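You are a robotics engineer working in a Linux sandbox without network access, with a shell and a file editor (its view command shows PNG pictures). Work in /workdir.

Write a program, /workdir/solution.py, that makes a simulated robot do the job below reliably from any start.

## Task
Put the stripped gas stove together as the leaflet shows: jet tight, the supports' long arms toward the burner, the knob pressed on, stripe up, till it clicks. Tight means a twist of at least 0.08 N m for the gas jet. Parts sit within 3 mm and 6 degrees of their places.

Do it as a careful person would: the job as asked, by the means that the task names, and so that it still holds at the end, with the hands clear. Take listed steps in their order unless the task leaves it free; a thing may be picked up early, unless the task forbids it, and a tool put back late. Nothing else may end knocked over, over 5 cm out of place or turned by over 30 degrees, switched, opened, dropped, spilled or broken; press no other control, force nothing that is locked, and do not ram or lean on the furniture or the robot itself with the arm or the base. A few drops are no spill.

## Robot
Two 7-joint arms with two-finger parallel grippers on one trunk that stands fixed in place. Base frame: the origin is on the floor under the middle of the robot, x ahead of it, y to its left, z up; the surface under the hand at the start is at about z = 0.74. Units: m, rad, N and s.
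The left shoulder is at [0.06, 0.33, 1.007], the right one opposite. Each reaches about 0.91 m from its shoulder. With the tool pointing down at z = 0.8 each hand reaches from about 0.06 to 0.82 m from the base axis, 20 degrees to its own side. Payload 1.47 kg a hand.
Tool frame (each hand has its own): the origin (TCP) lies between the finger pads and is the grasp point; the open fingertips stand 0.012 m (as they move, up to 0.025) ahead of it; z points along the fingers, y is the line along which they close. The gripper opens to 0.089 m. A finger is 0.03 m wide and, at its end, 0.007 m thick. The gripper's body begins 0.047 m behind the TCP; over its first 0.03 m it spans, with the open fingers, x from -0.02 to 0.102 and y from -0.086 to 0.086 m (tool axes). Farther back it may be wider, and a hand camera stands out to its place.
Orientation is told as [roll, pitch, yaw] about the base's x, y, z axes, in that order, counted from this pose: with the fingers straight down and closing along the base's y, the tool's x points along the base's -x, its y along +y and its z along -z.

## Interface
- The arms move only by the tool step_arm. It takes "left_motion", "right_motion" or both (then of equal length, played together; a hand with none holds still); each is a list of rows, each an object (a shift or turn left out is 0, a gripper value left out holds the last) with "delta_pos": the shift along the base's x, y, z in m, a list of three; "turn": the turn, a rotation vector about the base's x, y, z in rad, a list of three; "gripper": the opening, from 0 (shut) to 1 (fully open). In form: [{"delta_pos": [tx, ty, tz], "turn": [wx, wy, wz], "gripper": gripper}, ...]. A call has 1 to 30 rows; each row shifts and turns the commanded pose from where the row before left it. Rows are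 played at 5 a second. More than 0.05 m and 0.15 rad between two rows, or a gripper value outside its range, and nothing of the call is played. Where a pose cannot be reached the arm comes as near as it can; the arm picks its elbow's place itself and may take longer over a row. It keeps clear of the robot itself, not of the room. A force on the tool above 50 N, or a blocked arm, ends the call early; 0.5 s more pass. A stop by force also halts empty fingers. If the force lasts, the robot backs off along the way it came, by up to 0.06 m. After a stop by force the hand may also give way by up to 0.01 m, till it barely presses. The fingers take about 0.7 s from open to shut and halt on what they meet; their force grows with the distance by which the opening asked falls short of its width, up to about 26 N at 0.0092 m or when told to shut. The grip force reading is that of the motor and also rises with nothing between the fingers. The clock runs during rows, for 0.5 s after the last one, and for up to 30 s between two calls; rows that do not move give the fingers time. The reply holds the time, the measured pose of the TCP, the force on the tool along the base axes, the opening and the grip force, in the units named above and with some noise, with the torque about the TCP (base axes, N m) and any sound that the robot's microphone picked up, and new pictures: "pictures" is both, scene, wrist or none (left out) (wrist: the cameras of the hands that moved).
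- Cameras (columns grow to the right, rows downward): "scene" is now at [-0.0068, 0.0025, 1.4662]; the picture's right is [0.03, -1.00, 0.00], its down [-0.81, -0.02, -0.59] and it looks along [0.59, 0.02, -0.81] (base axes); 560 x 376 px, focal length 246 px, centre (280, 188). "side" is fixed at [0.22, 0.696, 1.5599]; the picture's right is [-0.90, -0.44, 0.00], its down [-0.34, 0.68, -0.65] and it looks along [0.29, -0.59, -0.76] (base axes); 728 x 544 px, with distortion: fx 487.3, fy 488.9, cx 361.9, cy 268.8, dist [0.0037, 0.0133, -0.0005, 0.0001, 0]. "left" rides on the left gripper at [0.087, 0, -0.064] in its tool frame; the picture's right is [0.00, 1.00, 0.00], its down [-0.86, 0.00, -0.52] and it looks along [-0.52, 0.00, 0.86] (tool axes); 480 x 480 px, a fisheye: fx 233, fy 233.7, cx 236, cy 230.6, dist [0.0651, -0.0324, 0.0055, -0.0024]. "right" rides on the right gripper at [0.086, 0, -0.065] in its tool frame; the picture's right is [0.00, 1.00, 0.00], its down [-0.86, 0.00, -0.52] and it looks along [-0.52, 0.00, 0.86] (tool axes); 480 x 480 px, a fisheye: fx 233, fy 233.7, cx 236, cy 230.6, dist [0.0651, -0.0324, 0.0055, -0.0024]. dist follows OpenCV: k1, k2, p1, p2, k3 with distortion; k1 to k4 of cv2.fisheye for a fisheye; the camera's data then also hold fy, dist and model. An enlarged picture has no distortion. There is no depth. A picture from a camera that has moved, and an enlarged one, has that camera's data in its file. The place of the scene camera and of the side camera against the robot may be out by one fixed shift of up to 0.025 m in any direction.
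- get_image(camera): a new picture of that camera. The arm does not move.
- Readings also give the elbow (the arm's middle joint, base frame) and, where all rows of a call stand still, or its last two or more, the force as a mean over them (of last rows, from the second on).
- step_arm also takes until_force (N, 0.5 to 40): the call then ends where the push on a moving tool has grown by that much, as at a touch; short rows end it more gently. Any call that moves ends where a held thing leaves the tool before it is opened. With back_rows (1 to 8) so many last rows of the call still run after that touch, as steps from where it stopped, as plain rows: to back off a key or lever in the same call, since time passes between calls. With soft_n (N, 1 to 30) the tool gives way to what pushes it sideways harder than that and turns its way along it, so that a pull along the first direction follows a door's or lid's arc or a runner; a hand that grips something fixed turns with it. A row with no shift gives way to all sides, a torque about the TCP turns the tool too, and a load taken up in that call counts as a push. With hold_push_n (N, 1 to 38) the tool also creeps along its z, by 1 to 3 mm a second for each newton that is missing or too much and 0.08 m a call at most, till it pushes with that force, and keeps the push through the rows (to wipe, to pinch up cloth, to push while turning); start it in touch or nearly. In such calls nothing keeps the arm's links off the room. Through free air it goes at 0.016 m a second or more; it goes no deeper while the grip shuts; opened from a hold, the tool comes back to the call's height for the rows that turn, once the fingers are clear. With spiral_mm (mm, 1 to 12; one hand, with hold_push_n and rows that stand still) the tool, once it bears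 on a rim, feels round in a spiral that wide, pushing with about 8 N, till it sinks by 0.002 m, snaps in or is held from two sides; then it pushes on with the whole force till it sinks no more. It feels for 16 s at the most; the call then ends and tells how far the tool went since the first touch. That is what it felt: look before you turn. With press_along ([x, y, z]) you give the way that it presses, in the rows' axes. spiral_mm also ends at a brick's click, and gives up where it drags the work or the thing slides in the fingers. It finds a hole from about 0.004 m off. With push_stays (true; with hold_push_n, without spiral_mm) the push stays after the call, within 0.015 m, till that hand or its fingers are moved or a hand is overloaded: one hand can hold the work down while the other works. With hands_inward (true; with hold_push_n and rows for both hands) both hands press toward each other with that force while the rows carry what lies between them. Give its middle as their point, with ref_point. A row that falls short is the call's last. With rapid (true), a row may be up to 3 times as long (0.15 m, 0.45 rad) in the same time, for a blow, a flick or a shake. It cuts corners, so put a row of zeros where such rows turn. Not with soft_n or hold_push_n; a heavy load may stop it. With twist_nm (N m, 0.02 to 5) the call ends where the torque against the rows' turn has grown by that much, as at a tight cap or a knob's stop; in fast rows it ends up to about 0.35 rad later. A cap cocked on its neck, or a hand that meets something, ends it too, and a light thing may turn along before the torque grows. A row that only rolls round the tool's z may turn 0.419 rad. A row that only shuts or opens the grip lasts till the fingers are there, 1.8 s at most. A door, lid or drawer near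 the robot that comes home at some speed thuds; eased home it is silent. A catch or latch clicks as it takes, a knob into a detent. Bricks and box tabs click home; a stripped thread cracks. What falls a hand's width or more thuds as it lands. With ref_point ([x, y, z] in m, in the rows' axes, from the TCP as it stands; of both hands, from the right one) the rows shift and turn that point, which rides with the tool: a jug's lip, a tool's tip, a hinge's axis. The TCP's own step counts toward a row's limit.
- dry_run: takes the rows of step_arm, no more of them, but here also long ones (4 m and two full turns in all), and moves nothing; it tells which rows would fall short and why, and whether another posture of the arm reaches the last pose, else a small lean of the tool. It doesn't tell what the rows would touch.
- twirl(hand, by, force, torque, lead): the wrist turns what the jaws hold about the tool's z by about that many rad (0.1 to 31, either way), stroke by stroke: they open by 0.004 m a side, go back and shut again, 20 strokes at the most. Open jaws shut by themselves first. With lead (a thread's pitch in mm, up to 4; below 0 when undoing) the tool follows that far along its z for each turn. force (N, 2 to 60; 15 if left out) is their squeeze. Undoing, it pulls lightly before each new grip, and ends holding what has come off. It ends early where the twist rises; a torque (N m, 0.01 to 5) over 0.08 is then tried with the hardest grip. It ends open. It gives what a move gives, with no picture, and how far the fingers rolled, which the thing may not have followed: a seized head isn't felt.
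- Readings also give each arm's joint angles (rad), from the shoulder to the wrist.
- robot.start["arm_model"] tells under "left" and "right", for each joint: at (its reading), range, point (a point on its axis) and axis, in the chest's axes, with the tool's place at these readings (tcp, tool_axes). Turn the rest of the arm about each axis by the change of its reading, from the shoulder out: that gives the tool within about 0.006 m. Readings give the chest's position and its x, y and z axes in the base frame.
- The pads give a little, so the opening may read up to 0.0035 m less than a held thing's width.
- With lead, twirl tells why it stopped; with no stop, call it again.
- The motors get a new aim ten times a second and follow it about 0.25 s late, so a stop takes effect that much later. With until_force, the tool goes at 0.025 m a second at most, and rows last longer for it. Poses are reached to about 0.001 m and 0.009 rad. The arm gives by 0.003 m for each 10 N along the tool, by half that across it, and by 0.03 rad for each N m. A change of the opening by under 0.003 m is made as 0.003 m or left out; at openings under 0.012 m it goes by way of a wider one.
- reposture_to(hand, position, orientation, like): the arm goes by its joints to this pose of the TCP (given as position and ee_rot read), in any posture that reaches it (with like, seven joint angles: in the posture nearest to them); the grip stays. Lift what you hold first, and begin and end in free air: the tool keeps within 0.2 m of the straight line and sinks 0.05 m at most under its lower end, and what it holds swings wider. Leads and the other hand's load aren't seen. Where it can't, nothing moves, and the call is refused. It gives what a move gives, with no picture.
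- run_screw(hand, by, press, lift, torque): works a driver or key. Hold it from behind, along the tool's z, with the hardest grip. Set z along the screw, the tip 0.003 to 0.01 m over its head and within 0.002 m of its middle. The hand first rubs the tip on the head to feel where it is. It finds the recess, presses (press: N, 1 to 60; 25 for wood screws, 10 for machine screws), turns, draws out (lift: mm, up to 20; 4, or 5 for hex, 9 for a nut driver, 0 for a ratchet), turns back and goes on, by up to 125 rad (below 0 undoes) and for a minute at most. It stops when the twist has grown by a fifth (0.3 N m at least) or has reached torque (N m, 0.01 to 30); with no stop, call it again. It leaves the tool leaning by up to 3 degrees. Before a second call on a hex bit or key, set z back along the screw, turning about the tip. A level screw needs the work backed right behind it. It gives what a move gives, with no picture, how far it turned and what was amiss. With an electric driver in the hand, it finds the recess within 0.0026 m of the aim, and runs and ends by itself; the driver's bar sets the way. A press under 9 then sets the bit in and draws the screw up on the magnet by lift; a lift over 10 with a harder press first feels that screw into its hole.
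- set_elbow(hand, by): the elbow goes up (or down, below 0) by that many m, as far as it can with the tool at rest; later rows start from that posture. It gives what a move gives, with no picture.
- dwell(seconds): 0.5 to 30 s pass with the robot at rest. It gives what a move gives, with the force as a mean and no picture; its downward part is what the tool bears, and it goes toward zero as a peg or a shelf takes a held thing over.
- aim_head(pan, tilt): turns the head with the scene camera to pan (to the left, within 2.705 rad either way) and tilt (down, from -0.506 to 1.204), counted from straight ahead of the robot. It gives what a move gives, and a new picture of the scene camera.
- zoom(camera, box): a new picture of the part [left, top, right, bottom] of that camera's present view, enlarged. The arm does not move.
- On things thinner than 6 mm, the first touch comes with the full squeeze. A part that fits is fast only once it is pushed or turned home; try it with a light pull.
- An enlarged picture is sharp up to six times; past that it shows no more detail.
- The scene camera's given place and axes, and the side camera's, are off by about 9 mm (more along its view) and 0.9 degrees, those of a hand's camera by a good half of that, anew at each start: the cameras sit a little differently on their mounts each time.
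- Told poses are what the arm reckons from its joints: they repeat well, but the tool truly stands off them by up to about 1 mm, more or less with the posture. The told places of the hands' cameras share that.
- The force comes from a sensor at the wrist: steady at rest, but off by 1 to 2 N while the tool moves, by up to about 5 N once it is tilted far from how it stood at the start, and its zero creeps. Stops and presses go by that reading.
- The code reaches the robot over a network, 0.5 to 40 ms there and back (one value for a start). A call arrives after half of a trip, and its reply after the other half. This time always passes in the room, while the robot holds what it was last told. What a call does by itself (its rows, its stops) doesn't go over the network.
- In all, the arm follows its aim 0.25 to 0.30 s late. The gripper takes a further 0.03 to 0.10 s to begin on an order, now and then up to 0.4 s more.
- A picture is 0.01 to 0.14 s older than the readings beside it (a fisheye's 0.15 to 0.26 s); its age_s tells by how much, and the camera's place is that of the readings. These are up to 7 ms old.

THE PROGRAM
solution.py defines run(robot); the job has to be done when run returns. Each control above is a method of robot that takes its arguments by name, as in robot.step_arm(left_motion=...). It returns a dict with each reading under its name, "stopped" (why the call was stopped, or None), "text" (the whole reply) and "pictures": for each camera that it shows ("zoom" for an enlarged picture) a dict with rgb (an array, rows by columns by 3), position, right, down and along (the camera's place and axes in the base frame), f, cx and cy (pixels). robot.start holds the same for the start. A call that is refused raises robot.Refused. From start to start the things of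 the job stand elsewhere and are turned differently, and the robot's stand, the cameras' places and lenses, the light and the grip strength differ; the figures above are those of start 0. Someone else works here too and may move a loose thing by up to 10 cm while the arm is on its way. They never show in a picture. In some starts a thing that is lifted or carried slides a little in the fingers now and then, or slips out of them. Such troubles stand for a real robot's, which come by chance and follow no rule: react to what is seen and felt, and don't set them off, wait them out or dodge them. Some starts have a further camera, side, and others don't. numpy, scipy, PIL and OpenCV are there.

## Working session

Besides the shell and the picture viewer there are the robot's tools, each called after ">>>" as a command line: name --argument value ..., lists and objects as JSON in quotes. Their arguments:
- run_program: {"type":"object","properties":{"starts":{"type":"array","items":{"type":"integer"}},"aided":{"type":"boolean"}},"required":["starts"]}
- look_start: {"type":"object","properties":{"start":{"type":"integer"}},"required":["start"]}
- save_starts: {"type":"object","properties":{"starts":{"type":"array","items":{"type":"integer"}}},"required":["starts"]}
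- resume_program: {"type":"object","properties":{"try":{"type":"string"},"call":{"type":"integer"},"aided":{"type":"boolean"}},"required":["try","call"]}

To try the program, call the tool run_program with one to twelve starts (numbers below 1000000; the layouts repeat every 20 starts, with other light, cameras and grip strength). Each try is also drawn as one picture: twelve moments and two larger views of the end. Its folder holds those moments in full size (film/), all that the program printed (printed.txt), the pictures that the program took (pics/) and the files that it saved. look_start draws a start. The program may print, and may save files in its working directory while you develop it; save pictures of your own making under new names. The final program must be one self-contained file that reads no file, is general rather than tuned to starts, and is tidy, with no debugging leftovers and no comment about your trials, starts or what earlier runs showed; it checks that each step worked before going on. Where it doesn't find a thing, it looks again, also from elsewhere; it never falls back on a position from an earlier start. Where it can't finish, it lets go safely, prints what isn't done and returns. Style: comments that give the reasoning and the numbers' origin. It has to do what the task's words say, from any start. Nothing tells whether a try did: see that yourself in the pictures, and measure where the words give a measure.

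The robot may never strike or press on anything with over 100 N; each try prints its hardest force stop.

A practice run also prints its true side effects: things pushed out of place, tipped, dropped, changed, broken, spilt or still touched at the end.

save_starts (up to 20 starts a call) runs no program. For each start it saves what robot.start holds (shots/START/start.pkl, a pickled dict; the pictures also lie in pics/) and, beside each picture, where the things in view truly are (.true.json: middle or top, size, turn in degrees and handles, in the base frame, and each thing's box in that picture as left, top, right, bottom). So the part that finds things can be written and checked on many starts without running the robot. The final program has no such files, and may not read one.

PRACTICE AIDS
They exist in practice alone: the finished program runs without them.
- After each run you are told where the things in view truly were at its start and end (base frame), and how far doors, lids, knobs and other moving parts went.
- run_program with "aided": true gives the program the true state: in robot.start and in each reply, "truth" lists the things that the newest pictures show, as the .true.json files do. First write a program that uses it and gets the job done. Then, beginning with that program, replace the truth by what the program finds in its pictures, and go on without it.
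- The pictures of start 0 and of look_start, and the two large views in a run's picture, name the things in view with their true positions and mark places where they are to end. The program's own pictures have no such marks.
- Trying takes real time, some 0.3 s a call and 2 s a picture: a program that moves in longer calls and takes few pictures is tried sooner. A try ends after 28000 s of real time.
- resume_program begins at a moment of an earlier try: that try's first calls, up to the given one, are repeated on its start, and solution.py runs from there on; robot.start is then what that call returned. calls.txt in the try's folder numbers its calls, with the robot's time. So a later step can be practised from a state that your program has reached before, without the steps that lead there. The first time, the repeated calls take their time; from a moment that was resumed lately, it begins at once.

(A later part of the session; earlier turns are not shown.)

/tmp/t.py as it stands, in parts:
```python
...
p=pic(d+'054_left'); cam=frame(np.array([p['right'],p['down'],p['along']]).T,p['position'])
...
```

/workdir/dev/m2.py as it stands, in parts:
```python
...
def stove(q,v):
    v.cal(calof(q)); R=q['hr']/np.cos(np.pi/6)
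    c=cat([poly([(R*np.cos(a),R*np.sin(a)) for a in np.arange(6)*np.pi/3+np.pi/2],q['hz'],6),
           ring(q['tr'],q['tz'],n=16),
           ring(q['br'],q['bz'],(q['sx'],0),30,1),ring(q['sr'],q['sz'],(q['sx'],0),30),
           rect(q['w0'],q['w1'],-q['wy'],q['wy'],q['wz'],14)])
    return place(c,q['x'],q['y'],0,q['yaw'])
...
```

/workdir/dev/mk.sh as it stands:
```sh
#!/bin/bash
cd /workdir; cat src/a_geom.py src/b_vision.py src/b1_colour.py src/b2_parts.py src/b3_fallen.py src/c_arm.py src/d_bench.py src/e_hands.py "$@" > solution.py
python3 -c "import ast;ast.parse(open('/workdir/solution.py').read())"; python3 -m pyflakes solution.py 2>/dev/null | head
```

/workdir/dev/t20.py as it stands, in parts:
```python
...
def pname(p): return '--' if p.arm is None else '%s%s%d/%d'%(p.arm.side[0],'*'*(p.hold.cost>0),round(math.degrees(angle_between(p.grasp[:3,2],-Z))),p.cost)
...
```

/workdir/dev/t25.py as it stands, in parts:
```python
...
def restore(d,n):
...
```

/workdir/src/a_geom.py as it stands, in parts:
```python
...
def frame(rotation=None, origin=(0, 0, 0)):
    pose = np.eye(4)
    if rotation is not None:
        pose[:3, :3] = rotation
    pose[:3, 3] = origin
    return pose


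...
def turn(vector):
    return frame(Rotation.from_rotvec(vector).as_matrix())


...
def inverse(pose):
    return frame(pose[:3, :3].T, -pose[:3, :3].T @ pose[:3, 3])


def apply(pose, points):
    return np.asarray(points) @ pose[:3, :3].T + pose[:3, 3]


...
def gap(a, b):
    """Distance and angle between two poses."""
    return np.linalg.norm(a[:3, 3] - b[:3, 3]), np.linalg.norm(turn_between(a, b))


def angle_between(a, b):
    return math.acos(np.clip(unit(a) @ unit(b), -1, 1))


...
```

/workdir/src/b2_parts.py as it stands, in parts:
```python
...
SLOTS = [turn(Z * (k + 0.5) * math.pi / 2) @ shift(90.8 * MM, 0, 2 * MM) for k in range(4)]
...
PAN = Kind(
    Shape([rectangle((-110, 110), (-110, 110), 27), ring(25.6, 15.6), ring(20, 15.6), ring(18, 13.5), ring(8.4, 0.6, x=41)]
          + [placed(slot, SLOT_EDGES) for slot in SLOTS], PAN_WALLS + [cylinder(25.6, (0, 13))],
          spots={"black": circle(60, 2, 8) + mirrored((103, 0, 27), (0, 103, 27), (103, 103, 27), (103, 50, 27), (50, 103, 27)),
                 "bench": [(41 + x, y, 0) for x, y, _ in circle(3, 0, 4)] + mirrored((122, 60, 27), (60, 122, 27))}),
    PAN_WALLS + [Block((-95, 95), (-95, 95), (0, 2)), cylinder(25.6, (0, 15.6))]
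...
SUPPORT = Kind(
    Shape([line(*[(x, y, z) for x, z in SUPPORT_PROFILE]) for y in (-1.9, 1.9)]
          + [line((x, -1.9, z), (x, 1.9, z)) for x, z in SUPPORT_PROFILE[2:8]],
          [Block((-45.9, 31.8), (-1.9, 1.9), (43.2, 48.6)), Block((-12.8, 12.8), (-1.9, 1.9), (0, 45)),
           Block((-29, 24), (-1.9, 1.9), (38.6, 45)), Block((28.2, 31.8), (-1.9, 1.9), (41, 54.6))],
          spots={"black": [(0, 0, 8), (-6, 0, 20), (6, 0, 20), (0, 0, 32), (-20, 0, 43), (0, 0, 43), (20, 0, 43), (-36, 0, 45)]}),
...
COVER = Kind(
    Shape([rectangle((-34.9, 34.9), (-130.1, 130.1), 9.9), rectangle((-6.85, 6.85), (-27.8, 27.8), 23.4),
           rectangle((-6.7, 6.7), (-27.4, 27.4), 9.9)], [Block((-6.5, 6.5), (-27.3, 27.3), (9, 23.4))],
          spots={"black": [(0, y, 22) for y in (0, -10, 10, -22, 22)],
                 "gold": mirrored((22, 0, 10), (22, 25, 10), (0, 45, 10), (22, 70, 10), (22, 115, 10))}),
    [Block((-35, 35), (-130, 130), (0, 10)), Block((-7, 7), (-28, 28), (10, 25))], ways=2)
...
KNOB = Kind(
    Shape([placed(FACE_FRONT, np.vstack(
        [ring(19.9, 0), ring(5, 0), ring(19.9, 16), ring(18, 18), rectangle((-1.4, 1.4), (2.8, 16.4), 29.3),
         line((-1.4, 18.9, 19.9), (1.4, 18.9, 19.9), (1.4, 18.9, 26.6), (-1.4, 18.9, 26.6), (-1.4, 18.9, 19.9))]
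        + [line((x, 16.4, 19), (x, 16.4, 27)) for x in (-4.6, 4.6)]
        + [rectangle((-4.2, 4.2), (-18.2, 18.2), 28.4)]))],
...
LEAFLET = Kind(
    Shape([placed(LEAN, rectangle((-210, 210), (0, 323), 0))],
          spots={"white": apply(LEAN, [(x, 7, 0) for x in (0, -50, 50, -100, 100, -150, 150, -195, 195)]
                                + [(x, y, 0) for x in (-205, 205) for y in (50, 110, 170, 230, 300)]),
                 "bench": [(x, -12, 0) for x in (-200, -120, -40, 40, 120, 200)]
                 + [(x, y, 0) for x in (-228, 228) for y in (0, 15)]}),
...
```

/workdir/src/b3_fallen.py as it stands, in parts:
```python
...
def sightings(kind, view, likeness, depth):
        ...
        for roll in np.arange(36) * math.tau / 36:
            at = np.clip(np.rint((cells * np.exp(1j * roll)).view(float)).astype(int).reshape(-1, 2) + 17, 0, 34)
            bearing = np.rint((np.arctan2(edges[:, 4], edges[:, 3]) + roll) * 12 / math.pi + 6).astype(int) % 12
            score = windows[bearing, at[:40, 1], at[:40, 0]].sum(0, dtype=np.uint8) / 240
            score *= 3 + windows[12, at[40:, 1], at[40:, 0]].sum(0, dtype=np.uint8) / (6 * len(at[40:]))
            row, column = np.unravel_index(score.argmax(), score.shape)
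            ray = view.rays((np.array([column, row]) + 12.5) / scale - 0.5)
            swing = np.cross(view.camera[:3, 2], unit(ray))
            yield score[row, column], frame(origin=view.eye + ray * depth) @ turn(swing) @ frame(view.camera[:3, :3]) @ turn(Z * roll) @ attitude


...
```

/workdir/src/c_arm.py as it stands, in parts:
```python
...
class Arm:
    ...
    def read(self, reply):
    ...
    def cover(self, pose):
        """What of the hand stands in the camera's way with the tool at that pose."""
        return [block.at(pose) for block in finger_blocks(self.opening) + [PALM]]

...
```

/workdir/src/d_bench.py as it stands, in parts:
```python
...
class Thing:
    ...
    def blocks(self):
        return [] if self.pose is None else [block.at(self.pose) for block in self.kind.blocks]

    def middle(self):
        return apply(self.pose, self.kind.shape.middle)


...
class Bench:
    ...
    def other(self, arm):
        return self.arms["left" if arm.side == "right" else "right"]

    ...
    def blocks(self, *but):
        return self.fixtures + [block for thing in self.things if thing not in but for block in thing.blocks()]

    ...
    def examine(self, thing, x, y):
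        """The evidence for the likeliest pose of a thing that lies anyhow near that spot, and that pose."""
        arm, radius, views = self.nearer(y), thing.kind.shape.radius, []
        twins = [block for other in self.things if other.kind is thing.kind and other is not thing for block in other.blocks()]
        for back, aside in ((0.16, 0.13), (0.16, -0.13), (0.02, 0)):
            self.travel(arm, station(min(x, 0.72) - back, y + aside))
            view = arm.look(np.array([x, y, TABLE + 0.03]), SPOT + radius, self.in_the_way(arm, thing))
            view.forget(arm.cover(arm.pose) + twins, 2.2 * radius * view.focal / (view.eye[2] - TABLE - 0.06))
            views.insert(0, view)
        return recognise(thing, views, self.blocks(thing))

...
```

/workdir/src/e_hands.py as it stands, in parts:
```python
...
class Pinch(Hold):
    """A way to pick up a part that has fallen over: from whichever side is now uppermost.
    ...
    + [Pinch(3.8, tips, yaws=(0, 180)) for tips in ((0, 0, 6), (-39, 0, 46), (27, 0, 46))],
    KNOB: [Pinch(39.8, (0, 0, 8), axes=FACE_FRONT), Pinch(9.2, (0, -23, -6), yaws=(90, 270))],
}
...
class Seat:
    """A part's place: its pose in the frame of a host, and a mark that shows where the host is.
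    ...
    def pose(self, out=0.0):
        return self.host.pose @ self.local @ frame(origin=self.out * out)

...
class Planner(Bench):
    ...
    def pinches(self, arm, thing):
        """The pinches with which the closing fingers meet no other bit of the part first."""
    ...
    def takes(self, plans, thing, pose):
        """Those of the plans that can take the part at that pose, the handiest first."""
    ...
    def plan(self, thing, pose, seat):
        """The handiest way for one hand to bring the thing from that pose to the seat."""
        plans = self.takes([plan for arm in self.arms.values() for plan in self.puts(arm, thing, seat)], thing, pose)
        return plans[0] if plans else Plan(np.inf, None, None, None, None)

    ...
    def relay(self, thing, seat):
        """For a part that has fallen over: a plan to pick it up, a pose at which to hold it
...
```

```bash
cd /workdir; export OMP_NUM_THREADS=1; cat dev/t31.py | head -30; SC=0.6 COLS=3 python3 dev/t31.py runs/029_start1018/x_049_CUP.pkl runs/029_start1018/x_059_CUP.pkl runs/029_start5008/x_072_SUPPORT.pkl
```

```text
exec(open('/workdir/dev/t22.py').read().split('def one')[0])
ims=[]
for f in sys.argv[1:]:
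    d=loadfit(f); k=globals()[d['kind']]; p=pickle.load(open(f.replace('/x_','/r_'),'rb'))[1] if os.path.exists(f.replace('/x_','/r_')) else None
    v=d['views'][0]; c=v.rays(v.size/2.); c=v.eye+c*(0.77-v.eye[2])/c[2]
    u=min(d['truth'],key=lambda u:np.linalg.norm(u['centre']-c))
    for v in d['views']:
        im=overlay(v,[(k.shape,p)] if p is not None and not os.environ.get('BARE') else [],2)
        c=v.project(np.array(u['centre']))*2; r=1.5*k.shape.radius/v.pixel(np.array(u['centre']))*2
        im=cv2.resize(cv2.getRectSubPix(im,(int(2*r),int(2*r)),tuple(map(float,c))),(480,480),interpolation=cv2.INTER_CUBIC); cv2.putText(im,v.name,(4,24),0,0.9,(0,0,255),2); ims.append(im)
sheet(ims,cols=int(os.environ.get('COLS',6)),sc=float(os.environ.get('SC',0.5)))
```

View /workdir/view/m.png

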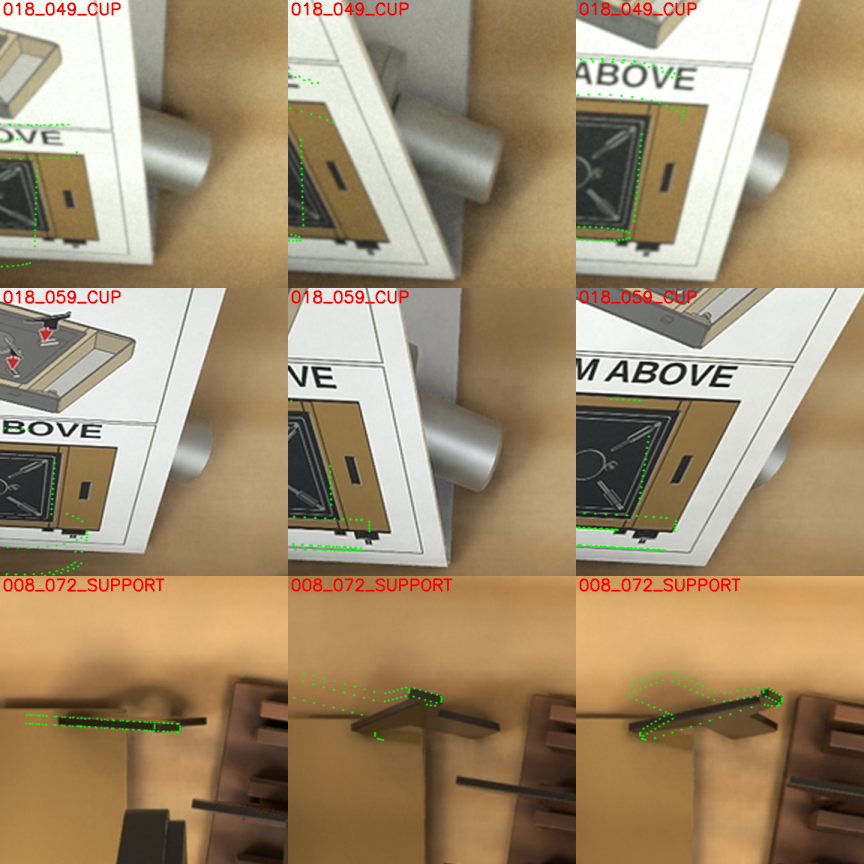

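```bash
cd /workdir; python3 - <<'E'
def sub(f,a,b,c=1):
    s=open(f).read(); assert s.count(a)>=1,(f,a); open(f,'w').write(s.replace(a,b,c))
f='src/b3_fallen.py'
sub(f,'''            yield score[row, column], frame(origin=view.eye + ray * depth) @ turn(swing) @ frame(view.camera[:3, :3]) @ turn(Z * roll) @ attitude
''','''            pose = frame(origin=view.eye + ray * depth) @ turn(swing) @ frame(view.camera[:3, :3]) @ turn(Z * roll) @ attitude
            if kind is not PAN or pose[2, 2] > 0.8:  # the pan is too wide to turn over
                yield score[row, column], pose
''')
f='src/d_bench.py'
sub(f,'''        twins = [block for other in self.things if other.kind is thing.kind and other is not thing for block in other.blocks()]
''','''        # Its twins and the leaflet's drawings would be mistaken for it.
        decoys = [block for other in self.things if other.kind in (thing.kind, LEAFLET) and other is not thing for block in other.blocks()]
''')
sub(f,'''arm.cover(arm.pose) + twins,''','''arm.cover(arm.pose) + decoys,''')
f='src/e_hands.py'
sub(f,'''    KNOB: [Pinch(39.8''','''    COVER: [Pinch(69.8, (0, y, 5), yaws=(90, 270)) for y in (-50, 50)],
    KNOB: [Pinch(39.8''')
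E
tail -n +177 view/all30.txt | awk '$3!="GHOST" || $2>0.24 || $5<90' | cut -c1-150; wc -l view/all30.txt
cat > dev/t33.py <<'E'
"offline: plans for the fallen things of saved states"
exec(open('/workdir/dev/t25.py').read())
def ps(p): return '(%.0f %.0f %.0f t%.0f)'%(*(p[:3,3]*1e3),math.degrees(angle_between(p[:3,2],Z)))
def one(f):
    d,n=f.rsplit('/state_'); B=restore(d,int(n[:-4])); out=[]
    for t in B.things:
        if t.standing or t.fitted or t.pose is None: continue
        if t.kind is SUPPORT:
            free=[Seat(B.pan,sl,13) for sl in SLOTS if not any(u.kind is SUPPORT and u.fitted and gap(u.pose,B.pan.pose@sl)[0]<0.01 for u in B.things)]
            if not free: continue
            seat=max(free,key=lambda z:gap(z.pose(),B.rack.pose)[0])
        else: seat=B.seats[t.name]
        t0=time.time(); p=B.plan(t,t.pose,seat); r=B.relay(t,seat) if p.cost>30 else None
        k=B.takes([q for a in B.arms.values() for q in B.pinches(a,t)],t,t.pose)
        print(d[5:],n[:-4],t.name,ps(t.pose),'stove',(apply(inverse(B.stove.pose),t.middle())*1e3).round(),'plan',pname(p),'relay',r and '%.1f/%.0f'%(r[0].hold.width*1e3,r[0].cost),'pinches',len(k),sorted({round(q.hold.width*1e3,1) for q in k}),'%.0fs'%(time.time()-t0),flush=True)
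if __name__=='__main__':
    import multiprocessing
    fs=[f for a in sys.argv[1:] for f in sorted(glob.glob(a))]
    with multiprocessing.get_context('fork').Pool(2) as P: P.map(one,fs,1)
E
sleep 150; export OMP_NUM_THREADS=1; python3 dev/t33.py 'runs/029*/state_*.pkl' 'runs/028_start1010/state_*.pkl' 2>&1 | cut -c1-170
```

```text
029:5009/x_106_SUPPORT 0.84 ok off 86 err [-1. -1. -1.] tilt 64/64 | 0.84/0.79@0 0.26/0.56@10 12s
029:5009/x_107_SUPPORT 0.51 ok off 63 err [-1. -1. -0.] tilt 64/64 | 0.51/0.71@0 0.23/0.45@15 10s
029:5009/x_108_SUPPORT 0.26 GHOST off 295 err [  38. -217.  -35.] tilt 121/64 | 0.26/0.62@0 0.20/0.50@11 11s
029:5009/x_110_SUPPORT 0.89 ok off 85 err [-1. -1.  0.] tilt 65/64 | 0.89/0.83@0 0.66/0.55@163 10s
184 view/all30.txt
029_start1018 184 jet (411 147 774 t119) stove [-25.  -5.  30.] plan -- relay 16.0/8 pinches 123 [16.0] 5s
029_start1018 208 jet (411 148 772 t114) stove [-25.  -6.  29.] plan -- relay 16.0/9 pinches 105 [16.0] 5s
029_start1018 232 jet (425 149 770 t90) stove [-27.  -5.  31.] plan -- relay None pinches 44 [16.0] 6s
029_start1018 272 jet (425 149 770 t90) stove [-27.  -6.  30.] plan -- relay None pinches 48 [16.0] 7s
029_start1018 315 jet (425 149 770 t90) stove [-27.  -6.  30.] plan -- relay None pinches 0 [] 1s
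029_start1018 434 cup (766 87 817 t116) stove [305. -27.  67.] plan -- relay None pinches 0 [] 3s
029_start1018 434 jet (425 149 770 t90) stove [-27.  -5.  30.] plan -- relay None pinches 0 [] 1s
029_start1018 458 cup (720 76 783 t100) stove [258. -43.  39.] plan -- relay None pinches 0 [] 4s
029_start1018 458 jet (425 149 770 t90) stove [-27.  -6.  30.] plan -- relay None pinches 0 [] 1s
029_start1018 480 cup (720 76 780 t105) stove [259. -43.  34.] plan -- relay None pinches 0 [] 4s
029_start1018 480 jet (425 149 770 t90) stove [-27.  -5.  30.] plan -- relay None pinches 0 [] 1s
029_start5002 415 drip pan (172 49 832 t99) stove [ 163. -301.   90.] plan -- relay None pinches 0 [] 2s
029_start5002 460 drip pan (172 49 832 t99) stove [ 163. -302.   91.] plan -- relay None pinches 0 [] 1s
029_start5002 460 igniter (326 430 750 t3) stove [-217. -160.   39.] plan l0/0 relay None pinches 93 [12.0] 1s
029_start5002 498 drip pan (172 49 832 t99) stove [ 162. -302.   91.] plan -- relay None pinches 0 [] 1s
029_start5002 522 drip pan (191 219 754 t81) stove [  -7. -311.   17.] plan -- relay None pinches 0 [] 1s
029_start5002 548 drip pan (194 133 779 t81) stove [  78. -307.   43.] plan l20/13 relay None pinches 0 [] 1s
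029_start5002 585 drip pan (163 243 775 t99) stove [ -31. -311.   34.] plan -- relay None pinches 0 [] 1s
029_start1018 137 jet (446 150 790 t179) stove [ 0.  0. 41.] plan -- relay None pinches 495 [16.0] 46s
029_start5005 330 support (423 276 797 t1) stove [-60. -59.  84.] plan l0/0 relay None pinches 110 [3.8, 77.7] 1s
029_start5005 426 support (705 85 741 t90) stove [100. 216.   1.] plan -- relay 25.6/10 pinches 8 [25.6, 48.6] 3s
029_start5005 476 support (704 83 742 t92) stove [101. 216.   1.] plan -- relay 25.6/9 pinches 10 [25.6, 48.6] 3s
029_start5005 498 support (704 83 742 t90) stove [101. 215.   1.] plan -- relay 25.6/10 pinches 8 [25.6, 48.6] 3s
029_start5005 547 support (703 83 741 t91) stove [101. 215.   1.] plan -- relay 25.6/9 pinches 9 [25.6, 48.6] 3s
029_start5005 611 support (703 83 741 t91) stove [101. 215.   0.] plan -- relay 25.6/9 pinches 9 [25.6, 48.6] 3s
029_start5005 713 support (703 83 741 t91) stove [100. 216.   1.] plan -- relay 25.6/9 pinches 9 [25.6, 48.6] 3s
029_start5005 611 support (669 -208 809 t131) stove [408. 195.  46.] plan -- relay 3.8/8 pinches 78 [3.8] 3s
029_start5005 713 support (403 129 811 t125) stove [ 69. -70.  49.] plan -- relay 3.8/18 pinches 2 [3.8] 3s
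029_start5005 737 support (703 83 741 t91) stove [100. 216.   0.] plan -- relay 25.6/9 pinches 9 [25.6, 48.6] 3s
029_start5005 802 support (703 83 741 t91) stove [100. 216.   1.] plan -- relay 25.6/9 pinches 9 [25.6, 48.6] 3s
029_start5005 893 support (946 -247 743 t118) stove [475. 473. -15.] plan -- relay None pinches 0 [] 1s
029_start5005 737 support (425 150 857 t179) stove [ 66. -66.  89.] plan -- relay 3.8/1 pinches 119 [3.8, 25.6] 3s
029_start5005 938 support (934 -423 759 t132) stove [641. 466.  -2.] plan -- relay None pinches 0 [] 1s
029_start5005 893 support (703 83 741 t91) stove [ 99. 216.   1.] plan -- relay 25.6/9 pinches 9 [25.6, 48.6] 3s
029_start5005 971 support (962 -458 723 t47) stove [648. 465.  -2.] plan -- relay None pinches 0 [] 1s
029_start5005 938 support (703 83 741 t91) stove [100. 216.   1.] plan -- relay 25.6/9 pinches 9 [25.6, 48.6] 3s
029_start5005 971 support (703 83 741 t91) stove [100. 216.   0.] plan -- relay 25.6/9 pinches 9 [25.6, 48.6] 3s
029_start5008 1003 support (558 -217 840 t169) stove [373.  93.  75.] plan -- relay 3.8/1 pinches 122 [3.8, 25.6, 77.7] 3s
029_start5008 1054 support (558 -217 840 t169) stove [371. 102.  75.] plan -- relay 3.8/1 pinches 122 [3.8, 25.6, 77.7] 3s
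029_start5008 1003 support (434 77 798 t89) stove [ 61. -28.  59.] plan -- relay 77.7/12 pinches 12 [77.7] 4s
029_start5008 1003 support (613 -216 761 t16) stove [370. 135.  49.] plan l*10/13 relay None pinches 74 [3.8, 77.7] 1s
029_start5008 329 support (521 -210 747 t2) stove [363.  48.  33.] plan r0/0 relay None pinches 132 [3.8, 77.7] 1s
029_start5008 1054 support (430 77 798 t89) stove [ 61. -26.  58.] plan -- relay 77.7/13 pinches 12 [77.7] 3s
029_start5008 1054 support (613 -216 761 t16) stove [368. 144.  49.] plan l*10/13 relay None pinches 74 [3.8, 77.7] 1s
029_start5008 400 support (508 34 757 t85) stove [154.  29.  18.] plan -- relay None pinches 0 [] 2s
029_start5008 503 support (613 -216 761 t16) stove [371. 119.  48.] plan r0/5 relay None pinches 82 [3.8] 1s
029_start5008 446 support (587 -202 828 t144) stove [370. 111.  64.] plan -- relay 3.8/2 pinches 101 [3.8, 25.6] 3s
029_start5008 577 support (561 -221 836 t162) stove [381.  73.  68.] plan -- relay 3.8/1 pinches 115 [3.8, 25.6] 3s
029_start5008 667 support (564 -198 840 t174) stove [369.  75.  75.] plan -- relay 3.8/1 pinches 176 [3.8, 25.6, 77.7] 3s
029_start5008 577 support (613 -216 761 t16) stove [371. 118.  48.] plan -- relay 3.8/5 pinches 44 [3.8] 5s
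029_start5008 667 support (613 -216 761 t16) stove [371. 119.  49.] plan -- relay 3.8/6 pinches 38 [3.8] 5s
029_start5008 758 support (560 -211 841 t173) stove [368.  75.  74.] plan -- relay 3.8/1 pinches 140 [3.8, 25.6, 77.7] 3s
029_start5008 845 support (558 -217 840 t169) stove [373.  77.  75.] plan -- relay 3.8/1 pinches 122 [3.8, 25.6, 77.7] 3s
029_start5008 758 support (613 -216 761 t16) stove [371. 119.  49.] plan -- relay 3.8/5 pinches 46 [3.8] 5s
029_start5008 845 support (613 -216 761 t16) stove [371. 119.  49.] plan -- relay 3.8/5 pinches 44 [3.8] 5s
029_start5008 900 support (558 -217 840 t169) stove [373.  77.  75.] plan -- relay 3.8/1 pinches 122 [3.8, 25.6, 77.7] 3s
029_start5008 951 support (558 -217 840 t169) stove [373.  84.  75.] plan -- relay 3.8/1 pinches 122 [3.8, 25.6, 77.7] 3s
029_start5008 900 support (445 76 799 t91) stove [ 61. -26.  59.] plan -- relay 77.7/12 pinches 12 [77.7] 4s
029_start5008 900 support (613 -216 761 t16) stove [371. 119.  49.] plan l*10/13 relay None pinches 74 [3.8, 77.7] 1s
029_start5008 951 support (440 76 798 t89) stove [ 61. -28.  58.] plan -- relay 77.7/13 pinches 12 [77.7] 4s
029_start5008 951 support (613 -216 761 t16) stove [371. 126.  49.] plan l*10/13 relay None pinches 74 [3.8, 77.7] 1s
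029_start5009 1094 support (344 116 761 t128) stove [ 111. -236.   -2.] plan -- relay 3.8/4 pinches 70 [3.8] 3s
029_start5009 1175 support (186 84 803 t164) stove [ 112. -404.   38.] plan -- relay 3.8/1 pinches 214 [3.8, 25.6, 77.7] 3s
029_start5009 1094 support (506 -118 743 t88) stove [302. -92.   4.] plan -- relay 25.6/12 pinches 24 [25.6, 48.6] 3s
029_start5009 1175 support (506 -118 743 t88) stove [302. -92.   4.] plan -- relay 25.6/12 pinches 24 [25.6, 48.6] 3s
029_start5009 1468 support (348 -231 810 t127) stove [ 422. -235.   47.] plan -- relay 3.8/1 pinches 126 [3.8] 3s
029_start5009 1526 support (800 -54 792 t176) stove [268. 213.  24.] plan -- relay 25.6/5 pinches 9 [3.8, 25.6] 2s
029_start5009 1468 support (506 -118 743 t88) stove [302. -92.   4.] plan -- relay 25.6/12 pinches 24 [25.6, 48.6] 3s
029_start5009 1526 support (348 -231 810 t127) stove [ 422. -236.   47.] plan -- relay 3.8/1 pinches 126 [3.8] 3s
029_start5009 288 cap (476 -195 739 t1) stove [ 405. -111.    7.] plan l0/1 relay None pinches 508 [59.0] 2s
029_start5009 1526 support (506 -118 743 t88) stove [302. -93.   4.] plan -- relay 25.6/12 pinches 24 [25.6, 48.6] 3s
029_start5009 477 support (594 -18 753 t93) stove [237. -18.  11.] plan -- relay None pinches 0 [] 1s
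029_start5009 393 support (630 -156 762 t60) stove [363.  68.  35.] plan -- relay 25.6/8 pinches 20 [25.6, 77.7] 3s
029_start5009 504 support (595 -17 752 t88) stove [236. -18.  12.] plan -- relay 48.6/11 pinches 8 [48.6] 3s
029_start5009 570 support (506 -118 743 t88) stove [304. -94.   4.] plan -- relay 25.6/12 pinches 24 [25.6, 48.6] 3s
029_start5009 704 support (506 -118 744 t98) stove [303. -94.  -0.] plan -- relay None pinches 0 [] 1s
029_start5009 737 support (506 -115 736 t67) stove [302. -94.   5.] plan -- relay None pinches 0 [] 2s
029_start5009 704 support (506 -118 743 t88) stove [303. -94.   4.] plan -- relay 25.6/15 pinches 24 [25.6, 48.6] 3s
029_start5009 737 support (506 -118 743 t88) stove [303. -94.   4.] plan -- relay 25.6/15 pinches 20 [25.6, 48.6] 3s
029_start5009 770 support (506 -118 744 t82) stove [303. -94.  10.] plan -- relay 48.6/10 pinches 26 [48.6] 3s
029_start5009 842 support (506 -118 743 t88) stove [304. -95.   4.] plan -- relay 25.6/12 pinches 24 [25.6, 48.6] 3s
029_start5009 962 support (659 287 831 t47) stove [-63.  66. 115.] plan l10/3 relay None pinches 36 [3.8] 1s
029_start5009 770 support (506 -118 743 t88) stove [303. -94.   4.] plan -- relay 25.6/15 pinches 24 [25.6, 48.6] 3s
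029_start5009 962 support (506 -118 743 t88) stove [303. -94.   4.] plan -- relay 25.6/12 pinches 24 [25.6, 48.6] 3s
029_start5016 329 support (491 223 802 t76) stove [  2. -70.  66.] plan -- relay None pinches 0 [] 1s
029_start5016 352 support (491 223 802 t75) stove [  2. -70.  66.] plan -- relay None pinches 0 [] 1s
029_start5016 375 support (491 223 801 t76) stove [  2. -70.  66.] plan -- relay None pinches 0 [] 1s
029_start5016 458 support (474 147 797 t1) stove [ 58. -59.  84.] plan l0/0 relay None pinches 142 [3.8, 77.7] 1s
029_start5016 458 support (491 223 803 t77) stove [  2. -70.  67.] plan -- relay None pinches 0 [] 1s
029_start5016 398 support (491 223 803 t77) stove [  2. -70.  67.] plan -- relay 25.6/21 pinches 4 [25.6] 3s
029_start5016 558 support (473 146 796 t0) stove [ 59. -60.  83.] plan l0/0 relay None pinches 141 [3.8, 77.7] 1s
029_start5016 497 support (491 223 803 t77) stove [  3. -70.  67.] plan -- relay 25.6/19 pinches 4 [25.6] 3s
029_start5016 558 support (491 223 803 t77) stove [  2. -70.  67.] plan -- relay None pinches 0 [] 1s
029_start5016 594 support (491 223 803 t77) stove [  2. -70.  68.] plan -- relay None pinches 0 [] 1s
028_start1010 135 jet (420 396 748 t2) stove [-284. -168.   17.] plan l0/1 relay None pinches 114 [16.0] 1s
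029_start5016 657 support (646 -82 743 t91) stove [267.  96.   2.] plan -- relay 25.6/8 pinches 33 [25.6, 48.6, 77.7] 3s
028_start1010 317 cup (811 -77 755 t70) stove [165. 226.  24.] plan -- relay None pinches 0 [] 2s
029_start5016 657 support (491 223 803 t77) stove [  2. -70.  67.] plan -- relay None pinches 0 [] 1s
```

```bash
cd /workdir; cut -c1-200 runs/029_start5005/log.txt | grep -v "reposture\|     now\|step_arm\|vantage\|twirl\|  lean" | awk -F'[][ ]' '$2>=426 && $2<=520' | head -70
```

```text
[426 539]  examine 060_SUPPORT 1.26 (704.6 84.7 741.0 | 19.4 -117.1 -116.9) 51s [([0.428, 0.272, 0.823], 0), ([0.604, -0.166, 0.775], 0), ([0.701, 0.112, 0.742], 90), ([0.681, -0.189, 0.775], 0)]
[426 539] found support (704.6 84.7 741.0 | 19.4 -117.1 -116.9) 0.0
[426 539] ===== support
[426 539]   relay ('left', 25.6, np.float64(12.0), '(0.0 23.1 -4.0 | 69.3 69.3 -69.3)', 'meet', '(537.1 -99.1 802.1 | 68.9 -19.3 -15.0)', 3.8, np.float64(4.1))
[430 578] travel left [ 300.   499.5 1080.4] q [-0.94 -0.97  0.02  2.6   0.46  1.22 -1.02] err 0.6
[434 588] travel right [505.2 231.4 931.8] q [ 0.9   0.64  0.02  1.35 -0.07  0.8   0.17] err 0.2
[436 588]  fit 061_PAN 0.89 (487.0 212.4 793.5 | -0.0 -0.0 -90.1) d [-0.25 -0.11 -0.2 ] T [0.487, 0.212, 0.807] y-90.0 t0 z0.793
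[437 589]   grip 33.6 -> 34.0 F [0.4 0.4 0.3]
[441 599] travel right [ 300.  -449.9 1080.3] q [-0.74 -1.13 -0.    2.67  0.36  1.22 -0.8 ] err 0.3
[445 608] travel left [705.9  80.9 834.5] q [ 0.36  0.95  0.02  0.99 -0.02  1.2  -0.86] err 0.5
[446 608]  fit 062_SUPPORT 0.99 (703.6 85.8 740.2 | 19.7 -116.3 -118.0) d [-0.43  1.16 -2.17] T [0.701, 0.112, 0.742] y-161.0 t90 z0.74
[448 612]   press False (6, 0.004) short [0.28 0.39 1.64] F [-0.8  1.   3.3] M [-0.11  0.1  -0.04]
[450 614]   grip 0.0 -> 25.9 F [-1.4  0.   4.5]
[452 617] !!! TROUBLE Lost('the support slipped from the fingers') [('left', array([705.1,  81.9, 794.2]), 0.0), ('right', array([ 300. , -449.9, 1080.3]), 0.0119)]
[454 619]   grip 12.0 -> 11.9 F [0.8 0.4 0.2]
[462 627] travel left [ 387.2  211.8 1078.9] q [ 0.41 -0.84  0.04  2.58 -0.24  0.94  0.55] err 1.3
[464 627]  fit 063_PAN 0.93 (487.0 212.5 793.7 | -0.0 -0.0 -90.1) d [-0.03  0.14  0.21] T [0.487, 0.212, 0.807] y-90.0 t0 z0.793
[467 631] travel left [ 541.9  245.  1079.6] q [ 0.36 -0.34 -0.13  2.25 -0.24  0.72  0.36] err 0.7
[471 635] travel left [ 541.3  -15.4 1079.4] q [ 0.53  0.08  0.2   1.78 -0.46  0.92  0.95] err 0.6
[475 638] travel left [ 660.   115.1 1080.2] q [ 0.32  0.18  0.09  1.68 -0.29  0.81  0.55] err 0.4
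[476 638]  examine 064_SUPPORT 1.33 (703.6 82.5 742.2 | 21.9 -120.6 -117.6) 54s [([0.428, 0.272, 0.823], 0), ([0.604, -0.166, 0.775], 0), ([0.701, 0.109, 0.742], 90), ([0.681, -0.189, 0.775], 0)]
[476 638] found support (703.6 82.5 742.2 | 21.9 -120.6 -117.6) 0.0
[476 638] ===== support
[476 638]   relay None
[476 638] !!! TROUBLE Lost('no hand can bring the support from there to its place') [('left', array([ 660. ,  115.1, 1080.2]), 0.0119), ('right', array([ 300. , -449.9, 1080.3]), 0.0119)]
[484 675] travel left [ 387.2  212.2 1079.8] q [ 0.41 -0.84  0.04  2.58 -0.23  0.94  0.53] err 0.4
[486 675]  fit 065_PAN 0.92 (487.3 212.5 793.9 | -0.0 -0.0 -90.1) d [-0.03  0.03  0.19] T [0.487, 0.212, 0.807] y-90.0 t0 z0.793
[489 679] travel left [ 542.2  241.1 1080.2] q [ 0.34 -0.33 -0.11  2.25 -0.23  0.72  0.36] err 0.5
[493 683] travel left [ 541.9  -20.1 1079.6] q [ 0.53  0.1   0.22  1.76 -0.46  0.93  0.95] err 0.9
[497 687] travel left [ 660.2  110.2 1080.2] q [ 0.31  0.2   0.1   1.66 -0.3   0.83  0.56] err 0.6
[498 687]  examine 066_SUPPORT 1.40 (703.6 82.5 741.6 | 17.7 -117.8 -117.4) 46s [([0.428, 0.272, 0.823], 0), ([0.604, -0.166, 0.775], 0), ([0.701, 0.109, 0.742], 90), ([0.681, -0.189, 0.775], 0)]
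[498 687] found support (703.6 82.5 741.6 | 17.7 -117.8 -117.4) 0.0
[498 687] ===== support
[498 687]   relay ('left', 25.6, np.float64(11.5), '(0.0 22.9 -4.0 | 69.3 -69.3 69.3)', 'meet', '(510.7 -102.3 790.1 | 40.6 18.2 46.0)', 3.8, np.float64(4.1))
[502 725] travel left [ 299.8  499.9 1080.3] q [-0.94 -0.98  0.02  2.6   0.46  1.22 -1.03] err 0.4
[506 734] travel right [505.7 230.8 931.6] q [ 0.9   0.64  0.01  1.36 -0.07  0.79  0.17] err 0.3
[508 734]  fit 067_PAN 0.94 (487.0 211.9 793.4 | -0.0 -0.0 -90.1) d [ 0.15 -0.21 -0.46] T [0.487, 0.212, 0.807] y-90.0 t0 z0.793
[509 736]   grip 33.6 -> 34.0 F [0.5 0.4 0.1]
[513 746] travel right [ 300.4 -450.5 1079.7] q [-0.74 -1.13 -0.    2.67  0.36  1.22 -0.8 ] err 0.7
[517 755] travel left [705.5  79.2 835.1] q [ 0.37  0.97 -0.01  0.96  0.02  1.22  2.24] err 0.6
[518 755]  fit 068_SUPPORT 0.76 (703.5 83.8 753.6 | 18.8 -129.9 -105.0) d [-0.08  0.43  3.2 ] T [0.701, 0.109, 0.742] y-162.0 t90 z0.74
[520 759]   press False (6, 0.004) short [ 0.31 -0.21 -0.82] F [ 0.5  0.2 -0.3] M [-0.05  0.09 -0.03]
```

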